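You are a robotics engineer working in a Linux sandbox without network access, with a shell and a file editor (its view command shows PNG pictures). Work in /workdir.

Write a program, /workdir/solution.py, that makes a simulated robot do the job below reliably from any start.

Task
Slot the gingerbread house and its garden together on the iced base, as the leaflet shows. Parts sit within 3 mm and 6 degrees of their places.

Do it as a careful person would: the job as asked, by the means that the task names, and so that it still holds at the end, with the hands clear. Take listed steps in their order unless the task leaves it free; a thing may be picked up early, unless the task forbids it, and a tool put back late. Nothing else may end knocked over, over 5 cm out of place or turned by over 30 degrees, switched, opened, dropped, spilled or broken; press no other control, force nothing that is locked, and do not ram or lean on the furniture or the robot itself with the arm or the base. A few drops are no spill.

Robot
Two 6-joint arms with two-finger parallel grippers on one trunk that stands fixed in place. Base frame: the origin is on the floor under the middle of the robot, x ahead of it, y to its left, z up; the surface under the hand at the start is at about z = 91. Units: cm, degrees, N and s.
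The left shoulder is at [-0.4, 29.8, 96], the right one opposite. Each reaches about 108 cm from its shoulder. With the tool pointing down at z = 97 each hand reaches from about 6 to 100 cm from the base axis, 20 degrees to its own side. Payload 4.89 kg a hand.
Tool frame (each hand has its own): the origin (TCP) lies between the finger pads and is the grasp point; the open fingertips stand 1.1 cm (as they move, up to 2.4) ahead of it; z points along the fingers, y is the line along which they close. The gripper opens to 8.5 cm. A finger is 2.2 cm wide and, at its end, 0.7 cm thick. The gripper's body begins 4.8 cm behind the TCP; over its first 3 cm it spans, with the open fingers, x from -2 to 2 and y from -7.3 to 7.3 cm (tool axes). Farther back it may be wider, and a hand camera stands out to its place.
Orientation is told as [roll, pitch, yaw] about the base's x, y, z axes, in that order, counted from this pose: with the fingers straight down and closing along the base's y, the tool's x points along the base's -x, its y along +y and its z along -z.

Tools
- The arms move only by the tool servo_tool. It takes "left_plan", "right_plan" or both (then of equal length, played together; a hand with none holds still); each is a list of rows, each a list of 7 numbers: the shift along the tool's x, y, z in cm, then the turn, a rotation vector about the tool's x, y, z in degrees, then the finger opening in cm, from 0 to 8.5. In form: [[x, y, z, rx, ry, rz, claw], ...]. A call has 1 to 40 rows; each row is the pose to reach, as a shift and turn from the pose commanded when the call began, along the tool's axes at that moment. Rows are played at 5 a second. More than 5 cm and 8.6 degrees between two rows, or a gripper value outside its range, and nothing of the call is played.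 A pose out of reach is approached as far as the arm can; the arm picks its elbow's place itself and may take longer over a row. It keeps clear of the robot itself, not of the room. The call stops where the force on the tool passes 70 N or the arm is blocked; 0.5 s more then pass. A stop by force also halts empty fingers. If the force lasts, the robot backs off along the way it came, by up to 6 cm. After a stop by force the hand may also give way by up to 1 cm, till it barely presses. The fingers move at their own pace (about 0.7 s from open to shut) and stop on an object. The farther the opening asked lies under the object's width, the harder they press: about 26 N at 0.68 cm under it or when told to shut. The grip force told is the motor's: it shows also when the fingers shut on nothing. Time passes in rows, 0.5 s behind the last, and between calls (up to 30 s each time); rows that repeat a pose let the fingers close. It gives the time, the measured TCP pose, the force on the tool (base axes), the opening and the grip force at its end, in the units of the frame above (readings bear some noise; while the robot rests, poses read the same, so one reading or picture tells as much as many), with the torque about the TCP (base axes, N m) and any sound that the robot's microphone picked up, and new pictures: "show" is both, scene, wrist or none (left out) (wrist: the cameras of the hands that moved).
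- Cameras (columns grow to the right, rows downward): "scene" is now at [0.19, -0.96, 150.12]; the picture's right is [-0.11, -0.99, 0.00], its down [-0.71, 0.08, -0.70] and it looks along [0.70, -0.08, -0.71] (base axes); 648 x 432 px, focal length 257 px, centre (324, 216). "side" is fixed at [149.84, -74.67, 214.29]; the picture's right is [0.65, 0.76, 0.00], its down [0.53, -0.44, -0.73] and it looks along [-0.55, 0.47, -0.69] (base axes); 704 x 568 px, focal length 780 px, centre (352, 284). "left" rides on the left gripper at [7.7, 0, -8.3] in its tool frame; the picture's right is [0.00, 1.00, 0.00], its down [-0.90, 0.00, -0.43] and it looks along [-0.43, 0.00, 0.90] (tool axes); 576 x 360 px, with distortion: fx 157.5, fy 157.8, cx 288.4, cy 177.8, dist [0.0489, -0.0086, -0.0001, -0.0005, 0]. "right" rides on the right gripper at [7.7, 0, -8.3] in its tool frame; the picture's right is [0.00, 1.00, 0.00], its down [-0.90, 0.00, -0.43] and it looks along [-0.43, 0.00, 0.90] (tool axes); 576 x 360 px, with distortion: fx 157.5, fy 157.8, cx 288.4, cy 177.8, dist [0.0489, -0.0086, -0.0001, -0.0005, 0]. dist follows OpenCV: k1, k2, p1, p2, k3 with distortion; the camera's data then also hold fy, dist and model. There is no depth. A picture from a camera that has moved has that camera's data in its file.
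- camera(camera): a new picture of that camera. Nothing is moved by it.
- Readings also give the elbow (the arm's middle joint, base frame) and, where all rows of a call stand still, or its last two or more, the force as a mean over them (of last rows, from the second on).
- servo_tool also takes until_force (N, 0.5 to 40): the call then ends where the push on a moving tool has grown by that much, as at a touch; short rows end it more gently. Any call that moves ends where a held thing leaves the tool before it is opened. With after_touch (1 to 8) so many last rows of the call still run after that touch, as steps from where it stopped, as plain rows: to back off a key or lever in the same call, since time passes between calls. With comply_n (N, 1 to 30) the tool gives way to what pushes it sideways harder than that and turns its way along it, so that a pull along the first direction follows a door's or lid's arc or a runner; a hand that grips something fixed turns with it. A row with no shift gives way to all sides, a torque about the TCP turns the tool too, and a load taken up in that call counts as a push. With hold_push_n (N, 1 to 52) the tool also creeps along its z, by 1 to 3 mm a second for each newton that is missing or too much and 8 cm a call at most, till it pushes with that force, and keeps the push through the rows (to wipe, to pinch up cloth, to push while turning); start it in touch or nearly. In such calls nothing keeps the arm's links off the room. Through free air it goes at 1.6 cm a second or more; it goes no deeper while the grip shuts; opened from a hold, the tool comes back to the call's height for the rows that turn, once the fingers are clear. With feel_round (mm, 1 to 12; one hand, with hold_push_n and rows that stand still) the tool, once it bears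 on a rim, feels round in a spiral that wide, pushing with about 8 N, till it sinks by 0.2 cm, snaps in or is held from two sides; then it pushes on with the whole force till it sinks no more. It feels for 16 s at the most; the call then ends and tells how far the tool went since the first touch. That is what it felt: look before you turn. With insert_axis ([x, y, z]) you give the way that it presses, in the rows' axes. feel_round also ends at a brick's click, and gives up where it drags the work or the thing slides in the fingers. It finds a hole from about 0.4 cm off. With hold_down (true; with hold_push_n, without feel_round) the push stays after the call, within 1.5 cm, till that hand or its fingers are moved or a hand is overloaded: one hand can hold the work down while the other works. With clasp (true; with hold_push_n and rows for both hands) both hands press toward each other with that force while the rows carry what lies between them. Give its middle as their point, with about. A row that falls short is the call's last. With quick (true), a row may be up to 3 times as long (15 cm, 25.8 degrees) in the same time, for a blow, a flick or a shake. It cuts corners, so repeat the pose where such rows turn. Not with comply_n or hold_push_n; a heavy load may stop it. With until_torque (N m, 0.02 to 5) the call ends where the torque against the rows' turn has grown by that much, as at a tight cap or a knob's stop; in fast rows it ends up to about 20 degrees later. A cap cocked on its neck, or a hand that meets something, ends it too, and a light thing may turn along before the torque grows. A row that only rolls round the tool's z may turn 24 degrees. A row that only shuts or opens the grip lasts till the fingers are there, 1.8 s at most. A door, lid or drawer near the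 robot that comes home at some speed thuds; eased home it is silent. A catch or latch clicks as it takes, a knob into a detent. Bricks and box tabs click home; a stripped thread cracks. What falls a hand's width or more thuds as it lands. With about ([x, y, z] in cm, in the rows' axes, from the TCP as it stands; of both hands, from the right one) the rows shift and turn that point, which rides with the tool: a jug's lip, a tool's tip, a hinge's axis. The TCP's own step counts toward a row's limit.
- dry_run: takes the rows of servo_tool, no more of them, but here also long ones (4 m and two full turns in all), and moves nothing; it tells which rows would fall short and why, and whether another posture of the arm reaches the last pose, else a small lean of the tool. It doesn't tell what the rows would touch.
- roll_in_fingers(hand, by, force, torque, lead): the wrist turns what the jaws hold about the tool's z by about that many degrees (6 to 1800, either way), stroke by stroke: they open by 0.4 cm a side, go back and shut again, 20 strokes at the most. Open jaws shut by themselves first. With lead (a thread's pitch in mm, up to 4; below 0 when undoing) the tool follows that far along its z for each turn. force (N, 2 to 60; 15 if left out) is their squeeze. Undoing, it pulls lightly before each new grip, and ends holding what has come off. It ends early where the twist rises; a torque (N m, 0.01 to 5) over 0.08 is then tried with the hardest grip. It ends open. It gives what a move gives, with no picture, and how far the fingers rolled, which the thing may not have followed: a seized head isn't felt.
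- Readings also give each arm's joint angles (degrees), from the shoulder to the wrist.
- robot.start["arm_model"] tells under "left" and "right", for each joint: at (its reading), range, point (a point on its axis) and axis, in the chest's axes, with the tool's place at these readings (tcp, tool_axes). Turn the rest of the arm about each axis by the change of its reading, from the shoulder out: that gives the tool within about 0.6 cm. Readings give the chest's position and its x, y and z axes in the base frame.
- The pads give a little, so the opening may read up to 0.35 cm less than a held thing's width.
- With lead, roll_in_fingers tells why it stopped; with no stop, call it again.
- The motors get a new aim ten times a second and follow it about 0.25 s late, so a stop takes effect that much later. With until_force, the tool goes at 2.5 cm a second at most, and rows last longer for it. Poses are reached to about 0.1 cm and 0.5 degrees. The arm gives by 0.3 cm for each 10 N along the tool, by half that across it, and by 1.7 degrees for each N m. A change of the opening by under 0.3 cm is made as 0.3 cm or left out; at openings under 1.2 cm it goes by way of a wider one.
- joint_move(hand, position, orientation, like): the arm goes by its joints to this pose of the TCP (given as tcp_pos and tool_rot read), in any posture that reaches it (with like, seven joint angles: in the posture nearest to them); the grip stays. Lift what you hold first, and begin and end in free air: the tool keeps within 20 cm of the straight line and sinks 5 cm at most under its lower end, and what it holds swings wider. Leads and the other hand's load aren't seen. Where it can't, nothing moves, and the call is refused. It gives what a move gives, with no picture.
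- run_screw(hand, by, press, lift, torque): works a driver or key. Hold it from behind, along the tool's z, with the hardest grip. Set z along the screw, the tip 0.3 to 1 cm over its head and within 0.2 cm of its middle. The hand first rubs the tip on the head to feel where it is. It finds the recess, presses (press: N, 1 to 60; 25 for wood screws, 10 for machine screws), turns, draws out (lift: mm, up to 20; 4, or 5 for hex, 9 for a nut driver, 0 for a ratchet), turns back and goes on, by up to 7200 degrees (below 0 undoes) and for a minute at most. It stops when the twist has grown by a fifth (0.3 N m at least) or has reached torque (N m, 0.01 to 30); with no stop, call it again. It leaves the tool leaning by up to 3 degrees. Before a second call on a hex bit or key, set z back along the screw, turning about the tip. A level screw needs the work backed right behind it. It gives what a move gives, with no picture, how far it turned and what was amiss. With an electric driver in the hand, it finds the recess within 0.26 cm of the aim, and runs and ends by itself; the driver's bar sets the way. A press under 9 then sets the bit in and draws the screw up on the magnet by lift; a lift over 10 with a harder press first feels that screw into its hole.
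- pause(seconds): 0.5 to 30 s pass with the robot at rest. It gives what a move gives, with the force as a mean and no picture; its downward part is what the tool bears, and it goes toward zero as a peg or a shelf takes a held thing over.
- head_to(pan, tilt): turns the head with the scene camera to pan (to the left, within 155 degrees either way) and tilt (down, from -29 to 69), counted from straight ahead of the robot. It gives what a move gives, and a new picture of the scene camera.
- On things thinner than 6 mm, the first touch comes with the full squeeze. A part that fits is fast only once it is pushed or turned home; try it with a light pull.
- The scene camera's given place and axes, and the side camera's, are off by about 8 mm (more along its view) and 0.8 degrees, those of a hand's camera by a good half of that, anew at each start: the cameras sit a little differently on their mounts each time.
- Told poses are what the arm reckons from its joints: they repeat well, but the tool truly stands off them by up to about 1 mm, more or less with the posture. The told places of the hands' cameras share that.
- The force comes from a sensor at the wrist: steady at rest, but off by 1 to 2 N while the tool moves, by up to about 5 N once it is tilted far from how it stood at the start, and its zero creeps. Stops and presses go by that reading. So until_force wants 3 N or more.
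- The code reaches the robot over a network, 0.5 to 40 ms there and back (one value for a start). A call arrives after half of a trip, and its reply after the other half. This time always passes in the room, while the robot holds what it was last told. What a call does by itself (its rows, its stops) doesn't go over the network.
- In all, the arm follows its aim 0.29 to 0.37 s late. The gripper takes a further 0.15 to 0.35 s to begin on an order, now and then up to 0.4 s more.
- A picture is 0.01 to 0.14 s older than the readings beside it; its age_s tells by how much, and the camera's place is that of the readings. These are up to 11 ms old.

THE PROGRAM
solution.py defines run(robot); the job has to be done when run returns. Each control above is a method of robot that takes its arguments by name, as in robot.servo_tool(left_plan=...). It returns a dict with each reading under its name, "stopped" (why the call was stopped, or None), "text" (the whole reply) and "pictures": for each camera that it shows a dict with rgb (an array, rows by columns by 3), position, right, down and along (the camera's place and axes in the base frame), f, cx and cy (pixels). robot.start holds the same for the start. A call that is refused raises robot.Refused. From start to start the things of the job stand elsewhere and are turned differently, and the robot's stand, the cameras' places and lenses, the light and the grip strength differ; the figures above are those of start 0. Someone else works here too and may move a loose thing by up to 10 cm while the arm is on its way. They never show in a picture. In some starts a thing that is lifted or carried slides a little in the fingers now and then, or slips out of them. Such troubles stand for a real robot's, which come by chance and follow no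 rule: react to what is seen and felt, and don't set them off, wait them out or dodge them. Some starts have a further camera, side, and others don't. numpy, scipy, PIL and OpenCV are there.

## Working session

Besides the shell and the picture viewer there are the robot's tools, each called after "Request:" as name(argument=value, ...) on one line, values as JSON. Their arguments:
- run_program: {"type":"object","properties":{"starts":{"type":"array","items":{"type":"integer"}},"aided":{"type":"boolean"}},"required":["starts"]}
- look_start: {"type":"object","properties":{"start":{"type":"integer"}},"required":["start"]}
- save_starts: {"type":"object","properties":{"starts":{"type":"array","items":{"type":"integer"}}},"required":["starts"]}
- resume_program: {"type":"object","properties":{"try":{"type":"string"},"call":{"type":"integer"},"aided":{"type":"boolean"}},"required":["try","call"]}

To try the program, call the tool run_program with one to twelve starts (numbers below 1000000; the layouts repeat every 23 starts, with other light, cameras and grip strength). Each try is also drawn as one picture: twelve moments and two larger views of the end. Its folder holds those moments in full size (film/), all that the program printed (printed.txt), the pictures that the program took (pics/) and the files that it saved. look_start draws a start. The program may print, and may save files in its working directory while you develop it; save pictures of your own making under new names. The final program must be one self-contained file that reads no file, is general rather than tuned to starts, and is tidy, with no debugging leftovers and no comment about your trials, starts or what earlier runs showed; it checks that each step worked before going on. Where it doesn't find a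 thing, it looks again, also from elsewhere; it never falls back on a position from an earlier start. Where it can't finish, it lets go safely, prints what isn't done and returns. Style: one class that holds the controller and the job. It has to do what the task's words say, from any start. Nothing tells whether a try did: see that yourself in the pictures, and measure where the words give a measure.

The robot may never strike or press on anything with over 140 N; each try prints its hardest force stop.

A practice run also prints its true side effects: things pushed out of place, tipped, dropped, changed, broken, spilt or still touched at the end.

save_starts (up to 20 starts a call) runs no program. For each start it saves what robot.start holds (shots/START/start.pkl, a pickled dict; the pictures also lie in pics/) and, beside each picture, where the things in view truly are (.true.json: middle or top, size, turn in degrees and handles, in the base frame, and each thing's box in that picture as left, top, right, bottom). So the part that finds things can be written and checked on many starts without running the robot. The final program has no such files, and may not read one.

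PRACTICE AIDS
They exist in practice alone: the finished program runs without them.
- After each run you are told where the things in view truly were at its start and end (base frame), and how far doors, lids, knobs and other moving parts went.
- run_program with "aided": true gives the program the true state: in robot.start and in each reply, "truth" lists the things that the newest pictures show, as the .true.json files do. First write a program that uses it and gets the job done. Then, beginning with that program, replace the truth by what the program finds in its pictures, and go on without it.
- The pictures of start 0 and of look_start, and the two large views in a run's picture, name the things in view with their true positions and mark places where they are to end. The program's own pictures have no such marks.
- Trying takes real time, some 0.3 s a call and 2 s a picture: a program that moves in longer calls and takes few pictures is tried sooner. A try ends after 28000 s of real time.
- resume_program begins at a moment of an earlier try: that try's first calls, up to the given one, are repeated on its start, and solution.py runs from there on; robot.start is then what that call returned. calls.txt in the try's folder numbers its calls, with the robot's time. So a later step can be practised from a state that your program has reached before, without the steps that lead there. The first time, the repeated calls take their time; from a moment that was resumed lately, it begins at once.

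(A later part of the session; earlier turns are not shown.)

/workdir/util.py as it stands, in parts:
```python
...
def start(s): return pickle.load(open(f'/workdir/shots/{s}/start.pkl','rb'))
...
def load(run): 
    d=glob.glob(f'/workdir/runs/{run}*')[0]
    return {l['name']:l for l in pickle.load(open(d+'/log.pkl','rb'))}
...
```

Request:
run_program(starts=[103,86,88,99,101,95,107,87,89,90,91,92])

```text
start 103: the program ran to its end; ended at 2809 s after 815 calls; force stops 0; side effects: none; picture: runs/045_start103/film.png
truly, at the start (base frame, cm): iced base middle [49.9, 1.4, 93.4], turned 69.0 degrees; window gable middle [81.4, 29.5, 99.1], turned -91.0 degrees; door gable middle [76.9, 29.6, 99.1], turned -91.0 degrees; gingerbread wall middle [72.4, 29.7, 95.5], turned -91.0 degrees; gingerbread roof middle [49.0, 33.4, 93.3], turned 54.0 degrees; gingerbread wall middle [67.9, 29.8, 95.5], turned -91.0 degrees; gingerbread roof middle [50.0, -26.5, 93.5], turned 30.0 degrees; candy stick middle [63.2, -25.1, 93.6], turned -1.0 degrees; lower tree half middle [76.7, -20.4, 96.9], turned -91.0 degrees; lower tree half middle [76.5, -30.4, 96.9], turned -91.0 degrees; pointed tree half middle [80.9, -20.5, 97.4], turned -91.0 degrees; pointed tree half middle [80.7, -30.5, 97.4], turned -91.0 degrees; gingerbread fence middle [72.5, -20.3, 94.8], turned -91.0 degrees; gingerbread fence middle [72.3, -30.3, 94.8], turned -91.0 degrees; red lollipop middle [84.8, -14.6, 94.2], turned -61.0 degrees; yellow lollipop middle [68.8, -38.5, 94.2], turned 1.0 degrees
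truly, at the end (base frame, cm): iced base middle [49.8, 1.4, 93.4], turned 69.0 degrees; window gable middle [39.6, 0.1, 99.3], turned 69.0 degrees; door gable middle [48.0, -3.0, 99.9], turned 69.0 degrees; gingerbread wall middle [45.9, 3.2, 97.3], turned 159.0 degrees; gingerbread roof middle [45.2, 2.7, 103.6], turned -115.0 degrees; gingerbread wall middle [42.3, -6.1, 97.0], turned 159.0 degrees; gingerbread roof middle [42.0, -5.6, 103.4], turned -106.0 degrees; candy stick middle [43.3, -1.4, 106.8], turned -111.0 degrees; lower tree half middle [47.5, 12.2, 97.5], turned 69.0 degrees; lower tree half middle [56.9, 8.7, 98.3], turned 70.0 degrees; pointed tree half middle [47.4, 12.2, 99.3], turned 159.0 degrees; pointed tree half middle [56.8, 8.7, 100.0], turned 159.0 degrees; gingerbread fence middle [54.6, -11.3, 96.1], turned 70.0 degrees; gingerbread fence middle [58.6, -0.8, 96.4], turned 70.0 degrees; red lollipop middle [51.4, -8.6, 96.7], turned 81.0 degrees; yellow lollipop middle [54.2, -1.0, 96.9], turned 144.0 degrees
The house and its garden are complete.
cpu 298

start 86: the program ran to its end; ended at 3716 s after 1019 calls; force stops 0; side effects: none; picture: runs/045_start86/film.png
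truly, at the start (base frame, cm): iced base middle [54.7, 11.1, 93.3], turned -90.0 degrees; window gable middle [88.2, 33.0, 99.1], turned -94.0 degrees; door gable middle [83.7, 33.3, 99.1], turned -94.0 degrees; gingerbread wall middle [79.2, 33.6, 95.5], turned -94.0 degrees; gingerbread roof middle [64.5, 40.7, 93.5], turned 163.0 degrees; gingerbread wall middle [74.7, 33.9, 95.5], turned -94.0 degrees; gingerbread roof middle [56.8, -18.1, 93.5], turned -139.0 degrees; candy stick middle [67.4, -20.7, 93.6], turned -4.0 degrees; lower tree half middle [81.1, -16.7, 96.9], turned -94.0 degrees; lower tree half middle [80.4, -26.6, 96.9], turned -94.0 degrees; pointed tree half middle [85.3, -17.0, 97.4], turned -94.0 degrees; pointed tree half middle [84.6, -26.9, 97.4], turned -94.0 degrees; gingerbread fence middle [77.0, -16.4, 94.8], turned -94.0 degrees; gingerbread fence middle [76.2, -26.3, 94.8], turned -94.0 degrees; red lollipop middle [72.3, -10.1, 94.3], turned 174.0 degrees; yellow lollipop middle [74.7, -34.4, 94.2], turned 142.0 degrees
truly, at the end (base frame, cm): iced base middle [54.5, 11.1, 93.3], turned -90.0 degrees; window gable middle [62.4, 15.6, 100.6], turned -90.0 degrees; door gable middle [53.4, 15.6, 99.8], turned -90.0 degrees; gingerbread wall middle [58.0, 10.6, 97.8], turned 0.0 degrees; gingerbread roof middle [57.5, 11.2, 104.2], turned 95.0 degrees; gingerbread wall middle [58.1, 20.6, 97.7], turned 0.0 degrees; gingerbread roof middle [57.6, 20.1, 104.1], turned -95.0 degrees; candy stick middle [57.3, 15.6, 107.5], turned -90.0 degrees; lower tree half middle [59.4, 1.6, 98.1], turned -90.0 degrees; lower tree half middle [49.6, 1.6, 97.3], turned -90.0 degrees; pointed tree half middle [59.3, 1.6, 99.9], turned 0.0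 degrees; pointed tree half middle [49.5, 1.6, 99.0], turned 0.0 degrees; gingerbread fence middle [45.2, 21.2, 94.7], turned -90.0 degrees; gingerbread fence middle [45.1, 10.0, 94.8], turned -90.0 degrees; red lollipop middle [48.6, 19.5, 95.9], turned -42.0 degrees; yellow lollipop middle [48.5, 11.6, 96.0], turned -135.0 degrees
The house and its garden are complete.
cpu 484

start 88: the program ran to its end; ended at 2742 s after 796 calls; force stops 0; side effects: none; picture: runs/045_start88/film.png
truly, at the start (base frame, cm): iced base middle [42.4, -3.3, 93.4], turned 25.0 degrees; window gable middle [69.4, 25.6, 99.1], turned -81.0 degrees; door gable middle [65.0, 24.9, 99.1], turned -81.0 degrees; gingerbread wall middle [60.5, 24.2, 95.5], turned -81.0 degrees; gingerbread roof middle [44.5, 30.0, 93.5], turned -27.0 degrees; gingerbread wall middle [56.1, 23.6, 95.5], turned -81.0 degrees; gingerbread roof middle [45.6, -35.5, 93.3], turned -125.0 degrees; candy stick middle [60.9, -31.3, 93.6], turned 9.0 degrees; lower tree half middle [73.4, -24.4, 96.9], turned -81.0 degrees; lower tree half middle [74.9, -34.3, 96.9], turned -81.0 degrees; pointed tree half middle [77.6, -23.7, 97.4], turned -81.0 degrees; pointed tree half middle [79.1, -33.6, 97.4], turned -81.0 degrees; gingerbread fence middle [69.3, -25.0, 94.8], turned -81.0 degrees; gingerbread fence middle [70.8, -34.9, 94.8], turned -81.0 degrees; red lollipop middle [66.8, -16.6, 93.0], turned -117.0 degrees; yellow lollipop middle [59.4, -43.9, 92.6], turned 15.0 degrees
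truly, at the end (base frame, cm): iced base middle [42.4, -3.3, 93.4], turned 25.0 degrees; window gable middle [34.2, 2.4, 99.5], turned 25.0 degrees; door gable middle [38.0, -5.7, 99.7], turned 25.0 degrees; gingerbread wall middle [40.8, 0.4, 97.5], turned 115.0 degrees; gingerbread roof middle [31.8, -3.5, 103.3], turned 26.0 degrees; gingerbread wall middle [31.7, -3.8, 96.8], turned 115.0 degrees; gingerbread roof middle [39.8, 0.2, 103.8], turned 24.0 degrees; candy stick middle [35.6, -1.8, 106.9], turned -155.0 degrees; lower tree half middle [48.3, 5.6, 98.2], turned 25.0 degrees; lower tree half middle [52.5, -3.4, 98.4], turned 25.0 degrees; pointed tree half middle [48.2, 5.5, 100.0], turned 115.0 degrees; pointed tree half middle [52.3, -3.5, 100.1], turned 115.0 degrees; gingerbread fence middle [36.9, -15.9, 95.2], turned 25.0 degrees; gingerbread fence middle [47.0, -11.2, 95.9], turned 25.0 degrees; red lollipop middle [36.7, -12.0, 96.1], turned -76.0 degrees; yellow lollipop middle [43.8, -8.6, 96.6], turned -162.0 degrees
The house and its garden are complete.
cpu 342

start 99: the program ran to its end; ended at 3192 s after 902 calls; force stops 0; side effects: none; picture: runs/045_start99/film.png
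truly, at the start (base frame, cm): iced base middle [48.8, 2.7, 93.4], turned 39.0 degrees; window gable middle [80.8, 29.4, 99.1], turned -92.0 degrees; door gable middle [76.3, 29.6, 99.1], turned -92.0 degrees; gingerbread wall middle [71.8, 29.7, 95.5], turned -92.0 degrees; gingerbread roof middle [57.1, 33.1, 93.5], turned -131.0 degrees; gingerbread wall middle [67.3, 29.9, 95.5], turned -92.0 degrees; gingerbread roof middle [51.5, -30.5, 93.5], turned 105.0 degrees; candy stick middle [61.8, -24.9, 93.6], turned -2.0 degrees; lower tree half middle [75.4, -20.4, 96.9], turned -92.0 degrees; lower tree half middle [75.0, -30.4, 96.9], turned -92.0 degrees; pointed tree half middle [79.6, -20.6, 97.4], turned -92.0 degrees; pointed tree half middle [79.2, -30.6, 97.4], turned -92.0 degrees; gingerbread fence middle [71.2, -20.3, 94.8], turned -92.0 degrees; gingerbread fence middle [70.8, -30.3, 94.8], turned -92.0 degrees; red lollipop middle [83.1, -15.0, 94.2], turned -167.0 degrees; yellow lollipop middle [79.5, 2.9, 93.0], turned 147.0 degrees
truly, at the end (base frame, cm): iced base middle [48.7, 2.7, 93.4], turned 38.0 degrees; window gable middle [39.4, 6.7, 99.4], turned 38.0 degrees; door gable middle [44.9, -0.4, 99.8], turned 38.0 degrees; gingerbread wall middle [46.2, 6.2, 97.4], turned 128.0 degrees; gingerbread roof middle [45.5, 5.7, 103.8], turned -144.0 degrees; gingerbread wall middle [38.5, -0.1, 96.9], turned 128.0 degrees; gingerbread roof middle [38.4, 0.4, 103.3], turned 41.0 degrees; candy stick middle [41.6, 3.3, 106.9], turned -142.0 degrees; lower tree half middle [52.4, 12.9, 97.9], turned 38.0 degrees; lower tree half middle [58.5, 5.2, 98.3], turned 39.0 degrees; pointed tree half middle [52.3, 12.8, 99.7], turned 128.0 degrees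; pointed tree half middle [58.4, 5.2, 100.1], turned 128.0 degrees; gingerbread fence middle [46.2, -10.7, 95.6], turned 39.0 degrees; gingerbread fence middle [55.0, -3.8, 96.1], turned 38.0 degrees; red lollipop middle [45.0, -6.8, 96.4], turned -68.0 degrees; yellow lollipop middle [51.4, -1.9, 96.8], turned 177.0 degrees
The house and its garden are complete.
cpu 549

start 101: the program ran to its end; ended at 2712 s after 803 calls; force stops 0; side effects: none; picture: runs/045_start101/film.png
truly, at the start (base frame, cm): iced base middle [43.9, -3.1, 93.3], turned -30.0 degrees; window gable middle [75.7, 23.8, 99.1], turned -90.0 degrees; door gable middle [71.2, 23.8, 99.1], turned -90.0 degrees; gingerbread wall middle [66.7, 23.8, 95.5], turned -90.0 degrees; gingerbread roof middle [43.3, 26.8, 93.3], turned 145.0 degrees; gingerbread wall middle [62.2, 23.9, 95.5], turned -90.0 degrees; gingerbread roof middle [42.8, -30.8, 93.2], turned -180.0 degrees; candy stick middle [58.3, -31.1, 93.6], turned 0.0 degrees; lower tree half middle [71.8, -26.2, 96.9], turned -90.0 degrees; lower tree half middle [71.7, -36.2, 96.9], turned -90.0 degrees; pointed tree half middle [76.0, -26.2, 97.4], turned -90.0 degrees; pointed tree half middle [75.9, -36.2, 97.4], turned -90.0 degrees; gingerbread fence middle [67.6, -26.2, 94.8], turned -90.0 degrees; gingerbread fence middle [67.5, -36.2, 94.8], turned -90.0 degrees; red lollipop middle [65.6, 1.5, 93.0], turned 23.0 degrees; yellow lollipop middle [68.6, -44.4, 94.2], turned -3.0 degrees
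truly, at the end (base frame, cm): iced base middle [43.8, -3.1, 93.3], turned -30.0 degrees; window gable middle [43.6, 6.5, 100.0], turned -30.0 degrees; door gable middle [39.2, -1.4, 99.7], turned -30.0 degrees; gingerbread wall middle [45.9, 0.0, 97.7], turned 60.0 degrees; gingerbread roof middle [37.3, 4.8, 103.5], turned 149.0 degrees; gingerbread wall middle [37.2, 5.0, 97.1], turned 61.0 degrees; gingerbread roof middle [45.0, 0.4, 104.0], turned -28.0 degrees; candy stick middle [40.9, 2.6, 107.1], turned 150.0 degrees; lower tree half middle [54.4, -3.0, 98.4], turned -30.0 degrees; lower tree half middle [49.5, -11.8, 98.1], turned -30.0 degrees; pointed tree half middle [54.3, -3.1, 100.1], turned 60.0 degrees; pointed tree half middle [49.4, -11.8, 99.8], turned 60.0 degrees; gingerbread fence middle [30.3, -6.2, 94.8], turned -30.0 degrees; gingerbread fence middle [40.1, -11.7, 95.4], turned -30.0 degrees; red lollipop middle [33.4, -3.8, 95.9], turned 113.0 degrees; yellow lollipop middle [40.2, -7.6, 96.3], turned 42.0 degrees
The house and its garden are complete.
cpu 300

start 95: the program ran to its end; ended at 2641 s after 747 calls; force stops 0; side effects: none; picture: runs/045_start95/film.png
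truly, at the start (base frame, cm): iced base middle [44.4, 17.0, 93.2], turned 113.0 degrees; window gable middle [82.6, 37.8, 99.1], turned -99.0 degrees; door gable middle [78.1, 38.5, 99.1], turned -99.0 degrees; gingerbread wall middle [73.7, 39.1, 95.5], turned -99.0 degrees; gingerbread roof middle [57.2, 46.8, 93.5], turned 141.0 degrees; gingerbread wall middle [69.2, 39.8, 95.5], turned -99.0 degrees; gingerbread roof middle [44.0, -11.9, 93.5], turned -127.0 degrees; candy stick middle [57.7, -14.1, 93.6], turned -9.0 degrees; lower tree half middle [71.7, -11.1, 96.9], turned -99.0 degrees; lower tree half middle [70.2, -21.0, 96.9], turned -99.0 degrees; pointed tree half middle [75.9, -11.7, 97.4], turned -99.0 degrees; pointed tree half middle [74.4, -21.6, 97.4], turned -99.0 degrees; gingerbread fence middle [67.6, -10.5, 94.8], turned -99.0 degrees; gingerbread fence middle [66.1, -20.4, 94.8], turned -99.0 degrees; red lollipop middle [68.5, 8.3, 93.0], turned 156.0 degrees; yellow lollipop middle [73.9, -1.2, 93.0], turned -123.0 degrees
truly, at the end (base frame, cm): iced base middle [44.3, 17.0, 93.2], turned 113.0 degrees; window gable middle [37.8, 9.5, 99.5], turned 113.0 degrees; door gable middle [46.1, 13.0, 99.9], turned 113.0 degrees; gingerbread wall middle [40.2, 15.9, 97.2], turned -157.0 degrees; gingerbread roof middle [40.1, 15.5, 103.6], turned 110.0 degrees; gingerbread wall middle [43.9, 6.7, 97.4], turned -157.0 degrees; gingerbread roof middle [43.4, 7.2, 103.8], turned -65.0 degrees; candy stick middle [41.5, 11.3, 107.0], turned -67.0 degrees; lower tree half middle [35.2, 23.7, 97.0], turned 113.0 degrees; lower tree half middle [44.4, 27.5, 97.5], turned 113.0 degrees; pointed tree half middle [35.1, 23.6, 98.7], turned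 -157.0 degrees; pointed tree half middle [44.4, 27.5, 99.2], turned -157.0 degrees; gingerbread fence middle [56.5, 11.2, 96.2], turned 113.0 degrees; gingerbread fence middle [52.2, 21.6, 95.9], turned 113.0 degrees; red lollipop middle [52.2, 11.4, 96.9], turned -76.0 degrees; yellow lollipop middle [49.2, 18.7, 96.6], turned -101.0 degrees
The house and its garden are complete.
cpu 340

start 107: the program ran to its end; ended at 3159 s after 917 calls; force stops 0; side effects: none; picture: runs/045_start107/film.png
truly, at the start (base frame, cm): iced base middle [47.4, 11.4, 93.3], turned 85.0 degrees; window gable middle [79.7, 29.9, 99.1], turned -94.0 degrees; door gable middle [75.2, 30.2, 99.1], turned -94.0 degrees; gingerbread wall middle [70.7, 30.4, 95.5], turned -94.0 degrees; gingerbread roof middle [48.9, 33.4, 93.4], turned -93.0 degrees; gingerbread wall middle [66.3, 30.7, 95.5], turned -94.0 degrees; gingerbread roof middle [48.4, -31.3, 93.5], turned -98.0 degrees; candy stick middle [59.4, -24.0, 93.6], turned -4.0 degrees; lower tree half middle [73.1, -19.8, 96.9], turned -94.0 degrees; lower tree half middle [72.5, -29.8, 96.9], turned -94.0 degrees; pointed tree half middle [77.3, -20.1, 97.4], turned -94.0 degrees; pointed tree half middle [76.7, -30.0, 97.4], turned -94.0 degrees; gingerbread fence middle [68.9, -19.5, 94.8], turned -94.0 degrees; gingerbread fence middle [68.3, -29.5, 94.8], turned -94.0 degrees; red lollipop middle [79.7, -34.7, 94.2], turned -160.0 degrees; yellow lollipop middle [63.7, -12.9, 93.0], turned 125.0 degrees
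truly, at the end (base frame, cm): iced base middle [47.2, 11.4, 93.3], turned 86.0 degrees; window gable middle [37.7, 7.7, 99.1], turned 86.0 degrees; door gable middle [46.7, 7.0, 100.0], turned 86.0 degrees; gingerbread wall middle [42.8, 12.3, 97.1], turned 175.0 degrees; gingerbread roof middle [42.1, 11.8, 103.5], turned -100.0 degrees; gingerbread wall middle [42.0, 2.3, 97.1], turned 175.0 degrees; gingerbread roof middle [41.6, 2.9, 103.5], turned -89.0 degrees; candy stick middle [41.6, 7.4, 106.8], turned -94.0 degrees; lower tree half middle [41.9, 21.4, 97.1], turned 86.0 degrees; lower tree half middle [51.9, 20.6, 98.1], turned 86.0 degrees; pointed tree half middle [41.8, 21.4, 98.9], turned 176.0 degrees; pointed tree half middle [51.7, 20.6, 99.8], turned 176.0 degrees; gingerbread fence middle [55.4, 0.7, 96.5], turned 86.0 degrees; gingerbread fence middle [56.3, 11.8, 96.6], turned 85.0 degrees; red lollipop middle [51.5, 2.6, 97.0], turned -16.0 degrees; yellow lollipop middle [52.1, 10.5, 97.0], turned -79.0 degrees
truly, parts that move: island top drawer slides from 0 (shut) to 418 (open) mm: 0 at the start, 0 to 0 on the way, 0 at the end
The house and its garden are complete.
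cpu 362

start 87: the program ran to its end; ended at 7 s after 3 calls; force stops 0; side effects: none; picture: runs/045_start87/film.png
truly, at the start (base frame, cm): iced base middle [56.8, 12.1, 93.4], turned 11.0 degrees; window gable middle [81.9, 37.4, 99.1], turned -93.0 degrees; door gable middle [77.5, 37.6, 99.1], turned -93.0 degrees; gingerbread wall middle [73.0, 37.9, 95.5], turned -93.0 degrees; gingerbread roof middle [50.1, 39.2, 93.3], turned -156.0 degrees; gingerbread wall middle [68.5, 38.2, 95.5], turned -93.0 degrees; gingerbread roof middle [45.1, -14.8, 93.1], turned 154.0 degrees; candy stick middle [61.9, -16.6, 93.6], turned -3.0 degrees; lower tree half middle [75.6, -12.3, 96.9], turned -93.0 degrees; lower tree half middle [75.0, -22.3, 96.9], turned -93.0 degrees; pointed tree half middle [79.8, -12.6, 97.4], turned -93.0 degrees; pointed tree half middle [79.2, -22.6, 97.4], turned -93.0 degrees; gingerbread fence middle [71.4, -12.1, 94.8], turned -93.0 degrees; gingerbread fence middle [70.8, -22.1, 94.8], turned -93.0 degrees; red lollipop middle [80.3, 12.0, 93.0], turned -99.0 degrees; yellow lollipop middle [84.2, 4.4, 92.5], turned -85.0 degrees
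truly, at the end (base frame, cm): iced base middle [56.8, 12.1, 93.4], turned 11.0 degrees; window gable middle [81.9, 37.4, 99.1], turned -93.0 degrees; door gable middle [77.5, 37.6, 99.1], turned -93.0 degrees; gingerbread wall middle [73.0, 37.9, 95.5], turned -93.0 degrees; gingerbread roof middle [50.1, 39.2, 93.3], turned -156.0 degrees; gingerbread wall middle [68.5, 38.2, 95.5], turned -93.0 degrees; gingerbread roof middle [45.1, -14.8, 93.1], turned 154.0 degrees; candy stick middle [61.9, -16.6, 93.6], turned -3.0 degrees; lower tree half middle [75.6, -12.3, 96.9], turned -93.0 degrees; lower tree half middle [75.0, -22.3, 96.9], turned -93.0 degrees; pointed tree half middle [79.8, -12.6, 97.4], turned -93.0 degrees; pointed tree half middle [79.2, -22.6, 97.4], turned -93.0 degrees; gingerbread fence middle [71.4, -12.1, 94.8], turned -93.0 degrees; gingerbread fence middle [70.8, -22.1, 94.8], turned -93.0 degrees; red lollipop middle [80.3, 12.0, 93.0], turned -99.0 degrees; yellow lollipop middle [84.2, 4.4, 92.5], turned -85.0 degrees
The work broke off: Refused('no such method')
Not done: window gable, door gable, wall 1, wall 2, roof 1, roof 2, candy stick, lower tree half 1, lower tree half 2, pointed tree half 1, pointed tree half 2, red lollipop, yellow lollipop, fence 1, fence 2
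cpu 1

start 89: the program ran to its end; ended at 2696 s after 767 calls; force stops 0; side effects: none; picture: runs/045_start89/film.png
truly, at the start (base frame, cm): iced base middle [52.0, 19.3, 93.4], turned -15.0 degrees; window gable middle [81.4, 53.2, 99.1], turned -89.0 degrees; door gable middle [76.9, 53.1, 99.1], turned -89.0 degrees; gingerbread wall middle [72.4, 53.0, 95.5], turned -89.0 degrees; gingerbread roof middle [47.5, 48.7, 93.1], turned 134.0 degrees; gingerbread wall middle [67.9, 52.9, 95.5], turned -89.0 degrees; gingerbread roof middle [48.5, -6.2, 93.1], turned 61.0 degrees; candy stick middle [65.9, -2.2, 93.6], turned 1.0 degrees; lower tree half middle [79.2, 3.1, 96.9], turned -89.0 degrees; lower tree half middle [79.4, -6.9, 96.9], turned -89.0 degrees; pointed tree half middle [83.4, 3.2, 97.4], turned -89.0 degrees; pointed tree half middle [83.6, -6.8, 97.4], turned -89.0 degrees; gingerbread fence middle [75.0, 3.0, 94.8], turned -89.0 degrees; gingerbread fence middle [75.2, -7.0, 94.8], turned -89.0 degrees; red lollipop middle [69.4, -15.3, 94.2], turned 82.0 degrees; yellow lollipop middle [78.4, -14.5, 92.5], turned -112.0 degrees
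truly, at the end (base frame, cm): iced base middle [51.8, 19.3, 93.4], turned -15.0 degrees; window gable middle [49.1, 28.7, 99.9], turned -15.0 degrees; door gable middle [46.8, 20.0, 99.7], turned -15.0 degrees; gingerbread wall middle [52.9, 23.1, 97.7], turned -105.0 degrees; gingerbread roof middle [52.0, 23.3, 104.0], turned -14.0 degrees; gingerbread wall middle [43.3, 25.6, 97.0], turned 75.0 degrees; gingerbread roof middle [43.4, 25.5, 103.4], turned 164.0 degrees; candy stick middle [47.4, 24.4, 107.1], turned 165.0 degrees; lower tree half middle [62.0, 22.3, 98.5], turned -15.0 degrees; lower tree half middle [59.4, 12.5, 98.3], turned -15.0 degrees; pointed tree half middle [61.8, 22.2, 100.2], turned 75.0 degrees; pointed tree half middle [59.3, 12.6, 100.0], turned -105.0 degrees; gingerbread fence middle [39.5, 13.1, 94.9], turned -15.0 degrees; gingerbread fence middle [50.3, 10.2, 95.6], turned -15.0 degrees; red lollipop middle [41.9, 16.1, 95.9], turned 142.0 degrees; yellow lollipop middle [49.5, 14.1, 96.4], turned -138.0 degrees
The house and its garden are complete.
cpu 291

start 90: the program ran to its end; ended at 2623 s after 725 calls; force stops 0; side effects: none; picture: runs/045_start90/film.png
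truly, at the start (base frame, cm): iced base middle [49.9, -2.7, 93.4], turned -81.0 degrees; window gable middle [75.7, 33.4, 99.1], turned -82.0 degrees; door gable middle [71.2, 32.8, 99.1], turned -82.0 degrees; gingerbread wall middle [66.8, 32.2, 95.5], turned -82.0 degrees; gingerbread roof middle [42.6, 33.2, 93.2], turned -151.0 degrees; gingerbread wall middle [62.3, 31.6, 95.5], turned -82.0 degrees; gingerbread roof middle [49.5, -29.2, 93.0], turned -5.0 degrees; candy stick middle [66.2, -23.3, 93.6], turned 8.0 degrees; lower tree half middle [78.8, -16.6, 96.9], turned -82.0 degrees; lower tree half middle [80.2, -26.5, 96.9], turned -82.0 degrees; pointed tree half middle [83.0, -16.1, 97.4], turned -82.0 degrees; pointed tree half middle [84.3, -26.0, 97.4], turned -82.0 degrees; gingerbread fence middle [74.7, -17.2, 94.8], turned -82.0 degrees; gingerbread fence middle [76.0, -27.1, 94.8], turned -82.0 degrees; red lollipop middle [76.8, 10.3, 93.0], turned 29.0 degrees; yellow lollipop middle [74.9, -4.6, 93.0], turned 151.0 degrees
truly, at the end (base frame, cm): iced base middle [49.9, -2.7, 93.4], turned -81.0 degrees; window gable middle [57.6, 3.2, 100.0], turned -81.0 degrees; door gable middle [48.6, 1.7, 100.0], turned -81.0 degrees; gingerbread wall middle [53.9, -2.5, 97.6], turned 9.0 degrees; gingerbread roof middle [53.9, -1.9, 104.0], turned 99.0 degrees; gingerbread wall middle [52.4, 7.4, 97.6], turned 9.0 degrees; gingerbread roof middle [52.4, 6.9, 104.0], turned -81.0 degrees; candy stick middle [53.2, 2.5, 107.3], turned 99.0 degrees; lower tree half middle [56.9, -11.1, 97.8], turned -81.0 degrees; lower tree half middle [47.1, -12.8, 97.8], turned -81.0 degrees; pointed tree half middle [56.8, -11.1, 99.5], turned 9.0 degrees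; pointed tree half middle [47.0, -12.7, 99.5], turned 9.0 degrees; gingerbread fence middle [39.3, 5.9, 95.7], turned -81.0 degrees; gingerbread fence middle [41.1, -5.2, 95.7], turned -81.0 degrees; red lollipop middle [43.1, 4.8, 96.6], turned 68.0 degrees; yellow lollipop middle [44.5, -3.0, 96.6], turned 61.0 degrees
The house and its garden are complete.
cpu 336

start 91: the program ran to its end; ended at 2785 s after 786 calls; force stops 0; side effects: none; picture: runs/045_start91/film.png
truly, at the start (base frame, cm): iced base middle [64.8, 3.3, 93.4], turned 88.0 degrees; window gable middle [72.7, 32.5, 99.1], turned -92.0 degrees; door gable middle [68.2, 32.6, 99.1], turned -92.0 degrees; gingerbread wall middle [63.7, 32.7, 95.5], turned -92.0 degrees; gingerbread roof middle [48.7, 40.9, 93.5], turned -167.0 degrees; gingerbread wall middle [59.2, 32.9, 95.5], turned -92.0 degrees; gingerbread roof middle [40.9, -23.1, 93.5], turned 145.0 degrees; candy stick middle [54.2, -22.0, 93.6], turned -2.0 degrees; lower tree half middle [67.7, -17.4, 96.9], turned -92.0 degrees; lower tree half middle [67.4, -27.4, 96.9], turned -92.0 degrees; pointed tree half middle [71.9, -17.5, 97.4], turned -92.0 degrees; pointed tree half middle [71.6, -27.5, 97.4], turned -92.0 degrees; gingerbread fence middle [63.5, -17.3, 94.8], turned -92.0 degrees; gingerbread fence middle [63.2, -27.3, 94.8], turned -92.0 degrees; red lollipop middle [47.1, 11.6, 93.0], turned -9.0 degrees; yellow lollipop middle [40.9, -6.7, 92.5], turned -140.0 degrees
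truly, at the end (base frame, cm): iced base middle [64.8, 3.3, 93.4], turned 88.0 degrees; window gable middle [56.1, -0.9, 100.0], turned 87.0 degrees; door gable middle [65.1, -1.2, 100.0], turned 87.0 degrees; gingerbread wall middle [60.8, 3.9, 97.6], turned 177.0 degrees; gingerbread roof middle [60.8, 3.4, 104.0], turned -93.0 degrees; gingerbread wall middle [60.3, -6.0, 97.6], turned 178.0 degrees; gingerbread roof middle [60.3, -5.5, 104.0], turned -93.0 degrees; candy stick middle [60.7, -1.1, 107.3], turned -93.0 degrees; lower tree half middle [59.8, 13.0, 97.8], turned 87.0 degrees; lower tree half middle [69.7, 12.6, 97.8], turned 87.0 degrees; pointed tree half middle [59.7, 13.0, 99.5], turned 177.0 degrees; pointed tree half middle [69.7, 12.6, 99.5], turned 177.0 degrees; gingerbread fence middle [73.6, -7.2, 95.7], turned 87.0 degrees; gingerbread fence middle [74.1, 4.1, 95.7], turned 88.0 degrees; red lollipop middle [70.0, -5.4, 96.6], turned -148.0 degrees; yellow lollipop middle [70.3, 2.6, 96.6], turned -149.0 degrees
The house and its garden are complete.
cpu 329

start 92: the program ran to its end; ended at 2504 s after 755 calls; force stops 0; side effects: none; picture: runs/045_start92/film.png
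truly, at the start (base frame, cm): iced base middle [52.3, 0.2, 93.4], turned 46.0 degrees; window gable middle [75.7, 28.3, 99.1], turned -86.0 degrees; door gable middle [71.3, 28.0, 99.1], turned -86.0 degrees; gingerbread wall middle [66.8, 27.7, 95.5], turned -86.0 degrees; gingerbread roof middle [46.6, 26.1, 93.5], turned -97.0 degrees; gingerbread wall middle [62.3, 27.5, 95.5], turned -86.0 degrees; gingerbread roof middle [52.2, -37.9, 93.5], turned -70.0 degrees; candy stick middle [62.4, -27.7, 93.6], turned 4.0 degrees; lower tree half middle [75.4, -21.8, 96.9], turned -86.0 degrees; lower tree half middle [76.1, -31.8, 96.9], turned -86.0 degrees; pointed tree half middle [79.6, -21.5, 97.4], turned -86.0 degrees; pointed tree half middle [80.3, -31.5, 97.4], turned -86.0 degrees; gingerbread fence middle [71.2, -22.1, 94.8], turned -86.0 degrees; gingerbread fence middle [71.9, -32.1, 94.8], turned -86.0 degrees; red lollipop middle [81.2, 6.4, 94.2], turned 178.0 degrees; yellow lollipop middle [48.7, -25.4, 92.5], turned 42.0 degrees
truly, at the end (base frame, cm): iced base middle [52.3, 0.2, 93.4], turned 46.0 degrees; window gable middle [43.0, 2.8, 100.0], turned 46.0 degrees; door gable middle [49.5, -3.4, 100.0], turned 46.0 degrees; gingerbread wall middle [49.7, 3.3, 97.6], turned 136.0 degrees; gingerbread roof middle [43.2, -3.5, 104.0], turned -134.0 degrees; gingerbread wall middle [42.8, -3.9, 97.6], turned 136.0 degrees; gingerbread roof middle [49.2, 3.0, 104.0], turned 46.0 degrees; candy stick middle [46.2, -0.3, 107.3], turned -134.0 degrees; lower tree half middle [54.9, 10.8, 97.8], turned 46.0 degrees; lower tree half middle [62.1, 3.9, 97.8], turned 46.0 degrees; pointed tree half middle [54.8, 10.8, 99.5], turned 136.0 degrees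; pointed tree half middle [62.0, 3.9, 99.5], turned 136.0 degrees; gingerbread fence middle [51.9, -13.5, 95.7], turned 46.0 degrees; gingerbread fence middle [59.7, -5.3, 95.7], turned 47.0 degrees; red lollipop middle [50.4, -9.7, 96.6], turned -137.0 degrees; yellow lollipop middle [55.9, -4.0, 96.6], turned 132.0 degrees
The house and its garden are complete.
cpu 276
```

```bash
cd /workdir && cat runs/045_start87/calls.txt; cat runs/045_start87/log.txt | cut -c1-200; ls runs/045_start87/pics; grep -n "robot\.\w*" -o src/b_job.py src/b2_job.py | awk -F: '{print $3}' | sort | uniq -c; sed -n 1,90p src/b2_job.py; sed -n 372,428p src/b_job.py
```

```text
1 3.7 s servo_tool
2 7.4 s servo_tool
  2    7.4  REFUSED no such method
  2    7.4  EXCEPTION Traceback (most recent call last):
  File "solution.py", line 2082, in outer
    try: return inner(self, *a)
                ~~~~~^^^^^^^^^^
  File "solution.py", line 1160, in survey
    view = self.overview()
  File "solution.py", line 840, in overview
    reply = self.robot.head_to(pan=pan, tilt=tilt)
  File "solution.py", line 2002, in call
    try: r = getattr(self.robot, k)(**kw)
             ~~~~~~~~~~~~~~~~~~~~~~^^^^^^
    return self._answer()
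           ~~~~~~~~~~~~^^
Refused: no such method

000_left.json
000_left.png
000_right.json
000_right.png
000_scene.json
000_scene.png
000_side.json
000_side.png
      1 robot.Refused
      1 robot.head_to
      1 robot.servo_tool
      2 robot.start

    # ------------------------------------------------------------ finding the things

    def survey(self):
        """Finds everything on the table and measures how the hands' cameras are mounted."""
        view = self.overview()
        self.put("board", SAME)
        for name, place in RACKED.items():
            self.put(name, pose(place), "board")
        self.scan("board", [view], (72, 34), (22, 28), [BOARD_TOP], np.arange(-115, -64, 1.5))
        self.scan("base", [view], (56, 5), (24, 32), [BASE_TOP], np.arange(0, 360, 3))
        self.scan("leaflet", [self.overview(tilt=30)], (90, 34), (16, 30), [TABLE_TOP], [-90])
        if not (self.calibrate("left") and self.calibrate("right") and self.locate_board()):
            return False
        views = self.look_round(self.middle_of("leaflet"), (160, 200), 38, 35)
        if views:
            self.scan("leaflet", views, self.pose_of("leaflet")[:2, 3], (11, 7), [TABLE_TOP], range(-98, -81))
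        self.note_tint(self.overview())
        for name in LOOSE:
            self.locate(name)
        return True

    def calibrate(self, hand):
        """Measures the camera's place on the hand from views of the base all round."""
        camera = hand + " camera"
        spreads = {"base": spread(1, 3), camera: spread(0.5, 0.5)}
        told = self.local[camera]
        self.make_way_for(hand)
        for _ in range(3):
            self.local[camera] = told
            views = self.look(hand, self.middle_of("base"), [(0, 0, 27)], 0)
            if not self.recognise_base(views):
                self.scan("base", [self.overview()], TABLE_MIDDLE, TABLE_REACH, [BASE_TOP],
                          np.arange(0, 360, 3))
                continue
            for azimuth, roll in ((180, 90), (90, 140), (0, 20), (-90, -70), (0, -140)):
                elevation = 90 if roll == -140 else 63
                views += self.look(hand, self.middle_of("base"), [slanted(azimuth, elevation, 24)], roll)
            self.fit(spreads, views, 12, ["base"])
            self.fit(spreads, views, 2, ["base", hand])
            if len(views) > 3 and min(self.match(["base"], [view]) for view in views) > 0.5:
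                self.note_tint(views[0])
                return True
        return False

    def landmarks(self):
        """The base, and the parts that sit on it with little play."""
        return ["base", *filter(is_plate, self.riders("base"))]

    def recognise_base(self, views):
        """Measures the base in views of the spot where it was; tells whether they show it."""
        before = self.local["base"]
        for reach, loose in ((4, spread(0.2, 0.4)), (12, spread(1, 3)), (7, spread(2, 4))):
            self.local["base"] = before
            if reach == 7:
                self.scan("base", views, before[:2, 3], 13, [BASE_TOP], yaw_of(before) + np.arange(-44, 45, 2))
            self.fit({"base": loose}, views, reach, self.landmarks())
            if self.match(["base"], views) > 0.55 or self.match(self.landmarks(), views) > 0.55:
                return True
        self.local["base"] = before
        return False

    def locate_board(self):
        """Measures where the board stands by the parts in its racks."""
        for turn in (0, 40, -40):
            before = self.pose_of("board")
            views = [view for rack in ((0, -2, 5), (55, -2, 4))
                     for view in self.look_round(carry(before, rack), (turn + 150, turn + 260), 27, 60)]
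            self.scan("board", views, before[:2, 3], 12, [BOARD_TOP], yaw_of(before) + np.arange(-9, 9, 0.7))
            self.fit({"board": spread((1, 1, 0.02), (0.05, 0.05, 1))}, views, 7, self.riders("board"))
            if self.match(self.riders("board"), views) > 0.35:
                return True
        return False

    def search(self, name, thorough):
        """Looks for a part all over the table and notes the likeliest place."""
        views = [self.overview()]
        for y, x in product((38, 8, -10, -38), (45, 78)) if thorough else ():
            views += self.look_round((x, y, BOARD_TOP), [180], 32, 80)
        self.scan_for(name, views, TABLE_MIDDLE, TABLE_REACH, 10)
        self.unsure.add(name)

    def scan_for(self, name, views, around, extent, yaw_step):
        """Scans for a part that lies on the table, the board, a rack or the base."""
        if "lollipop" in name:
            return self.scan(name, views, around, extent, np.arange(92, 98, 0.5), [0])
        heights, yaws = (91.5, 92, 92.5, 95), np.arange(0, 180, yaw_step)
        if not is_plate(name):
            return self.scan(name, views, around, extent, heights, yaws)
        lying = pose(turn=(90, 0, 0)) @ pose(-np.mean(bounds_of(SHAPES[kind_of(name)]), axis=0))
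    # ------------------------------------------------------------ taking pictures

    @staticmethod
    def told_pose(picture):
        return from_axes(picture["position"], picture["along"], picture["down"])

    def view_from(self, camera, picture):
        image = picture["rgb"].astype(np.float32)
        return SimpleNamespace(camera=camera + " camera", lens=picture, image=image,
                               tools=dict(self.tools), gaps=dict(self.gaps))

    def snap(self, hand):
        reply = self.play(hand, np.zeros((2, 6)), show="wrist")
        return self.view_from(hand, reply["pictures"][hand])

    def overview(self, pan=0, tilt=42):
        self.park()
        reply = self.robot.head_to(pan=pan, tilt=tilt)
        self.read(reply)
        self.put("scene camera", self.told_pose(reply["pictures"]["scene"]))
        return self.view_from("scene", reply["pictures"]["scene"])

    def viewpoints(self, hand, point, offsets, roll=None, clear_to=4, postures=()):
        """Tool poses from which the hand sees the point from about one of the offsets, the best first.

        The line of sight has to be free up to `clear_to` from the point. The hand also keeps
        clear of the postures that the other arm is going to take.
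        """
        wish = np.r_[self.joints[hand][:5], self.joints[hand][5] if roll is None else roll]
        mount = pose(-self.local[hand + " camera"][:3, 3])
        choices = []
        for offset in np.array(offsets, float):
            ways = np.array([unit(offset), *[way for way in SKY if angle(way, offset) < 55]])
            free = self.cast(point + norm(offset) * ways, -ways, without=[hand])[0] > norm(offset) - clear_to
            for way, farther, turn in product(ways[free], (1, 1.3, 1.7), range(0, 360, 45)):
                tool = (from_axes(point + way * norm(offset) * farther, -way, (0.1, 1, 0))
                        @ pose(turn=(0, 0, turn)) @ mount)
                joints = joints_for(hand, tool)
                if joints is not None:
                    choices.append((angle(way, offset) / 14 + 5 * farther + strain(joints) / 2
                                    + norm(joints - wish) / 90, joints, tool))
        for _, joints, tool in cheapest_first(choices)[:300]:
            if all(self.clearance(hand, joints, self.openings[hand], 3, other_joints=at) >= 3
                   for at in (None, *postures)):
                yield tool

    def look(self, hand, *sight, **options):
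        """A list of one view from one of the viewpoints; empty if there is no way to any."""
        tools = islice(self.viewpoints(hand, *sight, **options), 8)
        return [self.snap(hand)] if any(self.travel(hand, tool) for tool in tools) else []

    def look_round(self, point, azimuths, distance, elevation):
        """Views of the point from several sides, taken by the nearer hand."""
        hand = "left" if point[1] > 0 else "right"
        self.make_way_for(hand)
        return [view for azimuth in azimuths for view in
                self.look(hand, point, [slanted(azimuth, elevation, distance)], clear_to=7)]
```

Request:
save_starts(starts=[87])

```text
shots/87: start.pkl, pics/000_scene.true.json, pics/000_right.true.json, pics/000_left.true.json, pics/000_side.true.json
```

```bash
cd /workdir && python3 - <<'E'
import pickle,glob
S=pickle.load(open('shots/87/start.pkl','rb'))
print([k for k in S]); print(S['text'][:1800])
for c,p in S['pictures'].items(): print(c,{k:(v if k!='rgb' else v.shape) for k,v in p.items()})
for f in sorted(glob.glob('shots/*/start.pkl'),key=lambda f:int(f.split('/')[1])):
    S=pickle.load(open(f,'rb')); p=S['pictures']['scene']
    print(f.split('/')[1], list(S['pictures']), [round(x) for x in p['position']], p['rgb'].shape[:2], round(p['f']), S.get('head pan, tilt'))
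E
```

```text
['stopped', 'text', 't', 'left_tcp_pos', 'left_tool_rot', 'left_contact_force', 'left_wrist_torque', 'left_finger_gap', 'left_grip_force', 'left_joint angles', 'left_elbow', 'right_tcp_pos', 'right_tool_rot', 'right_contact_force', 'right_wrist_torque', 'right_finger_gap', 'right_grip_force', 'right_joint angles', 'right_elbow', 'chest position', 'chest axes', 'pictures', 'arm_model']
t: 0.0
left_tcp_pos: [43.83, 18.08, 122.87]
left_tool_rot: [0.0, 0.0, 0.1]
left_contact_force: [0.0, 0.0, 0.0]
left_wrist_torque: [0.0, 0.0, 0.0]
left_finger_gap: 8.5
left_grip_force: 0.0
left_joint angles: [14.9, -7.3, 0.0, 84.1, 76.8, 90.0, 15.0]
left_elbow: [0.6, 42.7, 138.2]
right_tcp_pos: [43.69, -18.52, 122.47]
right_tool_rot: [0.0, -0.1, 0.0]
right_contact_force: [0.0, 0.0, 0.0]
right_wrist_torque: [0.0, 0.0, 0.0]
right_finger_gap: 8.5
right_grip_force: 0.0
right_joint angles: [14.4, -8.0, 0.0, 85.4, 77.4, 90.0, 14.4]
right_elbow: [0.1, -42.8, 138.11]
chest position: [-0.0, -0.01, 96.01]
chest axes: [[1.0, 0.0, 0.0], [0.0, 1.0, 0.0], [0.0, 0.0, 1.0]]
scene {'position': array([126.78, -36.44, 219.03]), 'right': array([0.615 , 0.7885, 0.    ]), 'down': array([ 0.6534, -0.5096, -0.5598]), 'along': array([-0.4414,  0.3443, -0.8286]), 'f': 593.5, 'cx': 324.0, 'cy': 216.0, 'age_s': 0.048, 'rgb': (432, 648, 3)}
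right {'position': array([ 35.98, -18.5 , 130.89]), 'right': array([ 1.4e-03,  1.0e+00, -1.0e-04]), 'down': array([ 0.9023, -0.0013,  0.4311]), 'along': array([ 4.311e-01, -6.000e-04, -9.023e-01]), 'f': 157.5, 'cx': 288.4, 'cy': 177.8, 'fy': 157.8, 'dist': array([ 0.0489, -0.0086, -0.0001, -0.0005,  0.    ]), 'model': 'radial', 'age_s': 0.043, 'rgb': (360, 576, 3)}
left {'position': array([ 36.13,  18.04, 131.22]), 'right': array([-8.e-04,  1.e+00,  2.e-04]), 'down': array([9.034e-01, 6.000e-04, 4.290e-01]), 'along': array([ 4.290e-01,  5.000e-04, -9.034e-01]), 'f': 157.5, 'cx': 288.4, 'cy': 177.8, 'fy': 157.8, 'dist': array([ 0.0489, -0.0086, -0.0001, -0.0005,  0.    ]), 'model': 'radial', 'age_s': 0.037, 'rgb': (360, 576, 3)}
side {'position': array([  13.04, -125.94,  219.24]), 'right': array([ 0.9416, -0.3367,  0.    ]), 'down': array([-0.2122, -0.5934, -0.7764]), 'along': array([ 0.2614,  0.7311, -0.6302]), 'f': 780.3, 'cx': 352.0, 'cy': 284.0, 'age_s': 0.018, 'rgb': (568, 704, 3)}
0 ['scene', 'right', 'left', 'side'] [0, -1, 150] (432, 648) 257 [-6.2, 45.3]
1 ['scene', 'right', 'left', 'side'] [1, 1, 151] (432, 648) 321 [6.8, 36.9]
2 ['scene', 'right', 'left'] [0, 0, 151] (432, 648) 256 [-0.6, 42.6]
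3 ['scene', 'right', 'left'] [0, 2, 150] (432, 648) 290 [13.1, 45.9]
4 ['scene', 'right', 'left'] [0, 1, 150] (432, 648) 252 [6.8, 43.8]
5 ['scene', 'right', 'left'] [0, 0, 150] (432, 648) 272 [2.9, 45.4]
6 ['scene', 'right', 'left'] [1, 1, 151] (432, 648) 280 [8.4, 37.1]
7 ['scene', 'right', 'left'] [0, 0, 150] (432, 648) 250 [2.8, 45.9]
8 ['scene', 'right', 'left', 'side'] [0, 2, 150] (432, 648) 264 [11.3, 45.3]
9 ['scene', 'right', 'left'] [0, 0, 150] (432, 648) 273 [1.3, 47.9]
10 ['scene', 'right', 'left', 'side'] [1, 1, 152] (432, 648) 310 [3.9, 36.6]
11 ['scene', 'right', 'left'] [0, 1, 150] (432, 648) 247 [4.7, 44.9]
12 ['scene', 'right', 'left'] [0, 2, 150] (432, 648) 294 [10.6, 44.4]
13 ['scene', 'right', 'left'] [0, 0, 150] (432, 648) 248 [-2.2, 43.9]
14 ['scene', 'right', 'left'] [0, 0, 150] (432, 648) 262 [1.3, 47.7]
15 ['scene', 'right', 'left', 'side'] [1, 1, 151] (432, 648) 270 [4.5, 36.9]
16 ['scene', 'right', 'left'] [0, 2, 151] (432, 648) 301 [10.2, 42.6]
17 ['scene', 'right', 'left'] [1, 1, 151] (432, 648) 247 [7.3, 41.3]
18 ['scene', 'right', 'left'] [0, 2, 150] (432, 648) 296 [9.8, 42.9]
19 ['scene', 'right', 'left'] [-1, 0, 149] (432, 648) 314 [-1.5, 54.0]
20 ['scene', 'right', 'left'] [0, 3, 150] (432, 648) 257 [19.8, 43.2]
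21 ['scene', 'right', 'left', 'side'] [0, 1, 149] (432, 648) 297 [6.6, 49.6]
22 ['scene', 'right', 'left'] [0, 1, 150] (432, 648) 276 [3.4, 45.6]
87 ['scene', 'right', 'left', 'side'] [127, -36, 219] (432, 648) 594 None
```

View /workdir/shots/87/pics/000_scene.png

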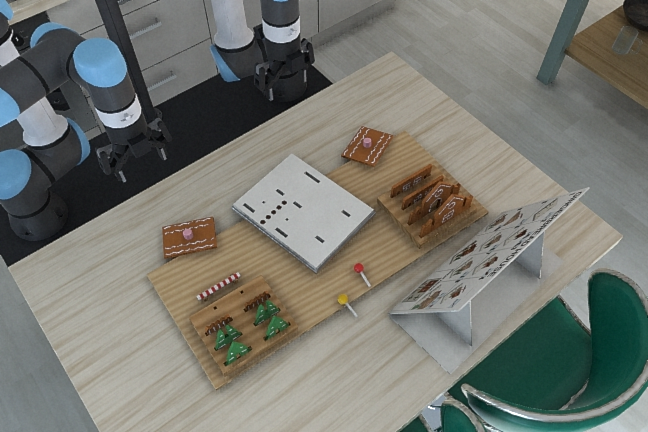

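Request:
save_starts(starts=[1000,1001,1002,1003,1004,1005,1006,1007,1008,1009,1010,1011,1012,1013,1014,1015,1016,1017,1018,1019])

```text
shots/1000: start.pkl, pics/000_scene.true.json, pics/000_right.true.json, pics/000_left.true.json
shots/1001: start.pkl, pics/000_scene.true.json, pics/000_right.true.json, pics/000_left.true.json
shots/1002: start.pkl, pics/000_scene.true.json, pics/000_right.true.json, pics/000_left.true.json, pics/000_side.true.json
shots/1003: start.pkl, pics/000_scene.true.json, pics/000_right.true.json, pics/000_left.true.json, pics/000_side.true.json
shots/1004: start.pkl, pics/000_scene.true.json, pics/000_right.true.json, pics/000_left.true.json
shots/1005: start.pkl, pics/000_scene.true.json, pics/000_right.true.json, pics/000_left.true.json
shots/1006: start.pkl, pics/000_scene.true.json, pics/000_right.true.json, pics/000_left.true.json
shots/1007: start.pkl, pics/000_scene.true.json, pics/000_right.true.json, pics/000_left.true.json
shots/1008: start.pkl, pics/000_scene.true.json, pics/000_right.true.json, pics/000_left.true.json
shots/1009: start.pkl, pics/000_scene.true.json, pics/000_right.true.json, pics/000_left.true.json
shots/1010: start.pkl, pics/000_scene.true.json, pics/000_right.true.json, pics/000_left.true.json
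shots/1011: start.pkl, pics/000_scene.true.json, pics/000_right.true.json, pics/000_left.true.json
shots/1012: start.pkl, pics/000_scene.true.json, pics/000_right.true.json, pics/000_left.true.json, pics/000_side.true.json
shots/1013: start.pkl, pics/000_scene.true.json, pics/000_right.true.json, pics/000_left.true.json
shots/1014: start.pkl, pics/000_scene.true.json, pics/000_right.true.json, pics/000_left.true.json
shots/1015: start.pkl, pics/000_scene.true.json, pics/000_right.true.json, pics/000_left.true.json
shots/1016: start.pkl, pics/000_scene.true.json, pics/000_right.true.json, pics/000_left.true.json, pics/000_side.true.json
shots/1017: start.pkl, pics/000_scene.true.json, pics/000_right.true.json, pics/000_left.true.json
shots/1018: start.pkl, pics/000_scene.true.json, pics/000_right.true.json, pics/000_left.true.json, pics/000_side.true.json
shots/1019: start.pkl, pics/000_scene.true.json, pics/000_right.true.json, pics/000_left.true.json
```

```bash
cd /workdir; cat > var.py <<'E'
import pickle,glob,sys
lo=int(sys.argv[1]); hi=int(sys.argv[2]) if len(sys.argv)>2 else 10**7
ref=pickle.load(open('shots/0/start.pkl','rb')); n=0
for f in sorted(glob.glob('shots/*/start.pkl'),key=lambda f:int(f.split('/')[1])):
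    s=int(f.split('/')[1])
    if not lo<=s<=hi: continue
    S=pickle.load(open(f,'rb')); P=S['pictures']; p=P['scene']; n+=1
    odd=[]
    if set(S)!=set(ref): odd.append(set(S)^set(ref))
    if abs(p['position'][0])>5 or abs(p['position'][2]-150)>5: odd.append(([round(x) for x in p['position']],round(p['f'])))
    if p['rgb'].shape!=(432,648,3): odd.append(p['rgb'].shape)
    if 'dist' in p: odd.append('scene dist')
    for h in ('left','right'):
        if h not in P: odd.append('no '+h); continue
        if P[h]['rgb'].shape!=(360,576,3) or abs(P[h]['f']-157.5)>8: odd.append((h,P[h]['rgb'].shape,P[h]['f']))
        if abs(S[h+'_finger_gap']-8.5)>.1: odd.append((h,'gap',S[h+'_finger_gap']))
        if max(map(abs,S[h+'_tool_rot']))>1: odd.append((h,'rot',S[h+'_tool_rot']))
    if max(abs(a-b) for a,b in zip(S['chest position'],(0,0,96)))>.3: odd.append(S['chest position'])
    if odd: print(s,s%23,list(P),odd)
print(n,'looked at')
E
python3 var.py 0
```

```text
87 18 ['scene', 'right', 'left', 'side'] [{'head pan, tilt'}, ([127, -36, 219], 594)]
44 looked at
```

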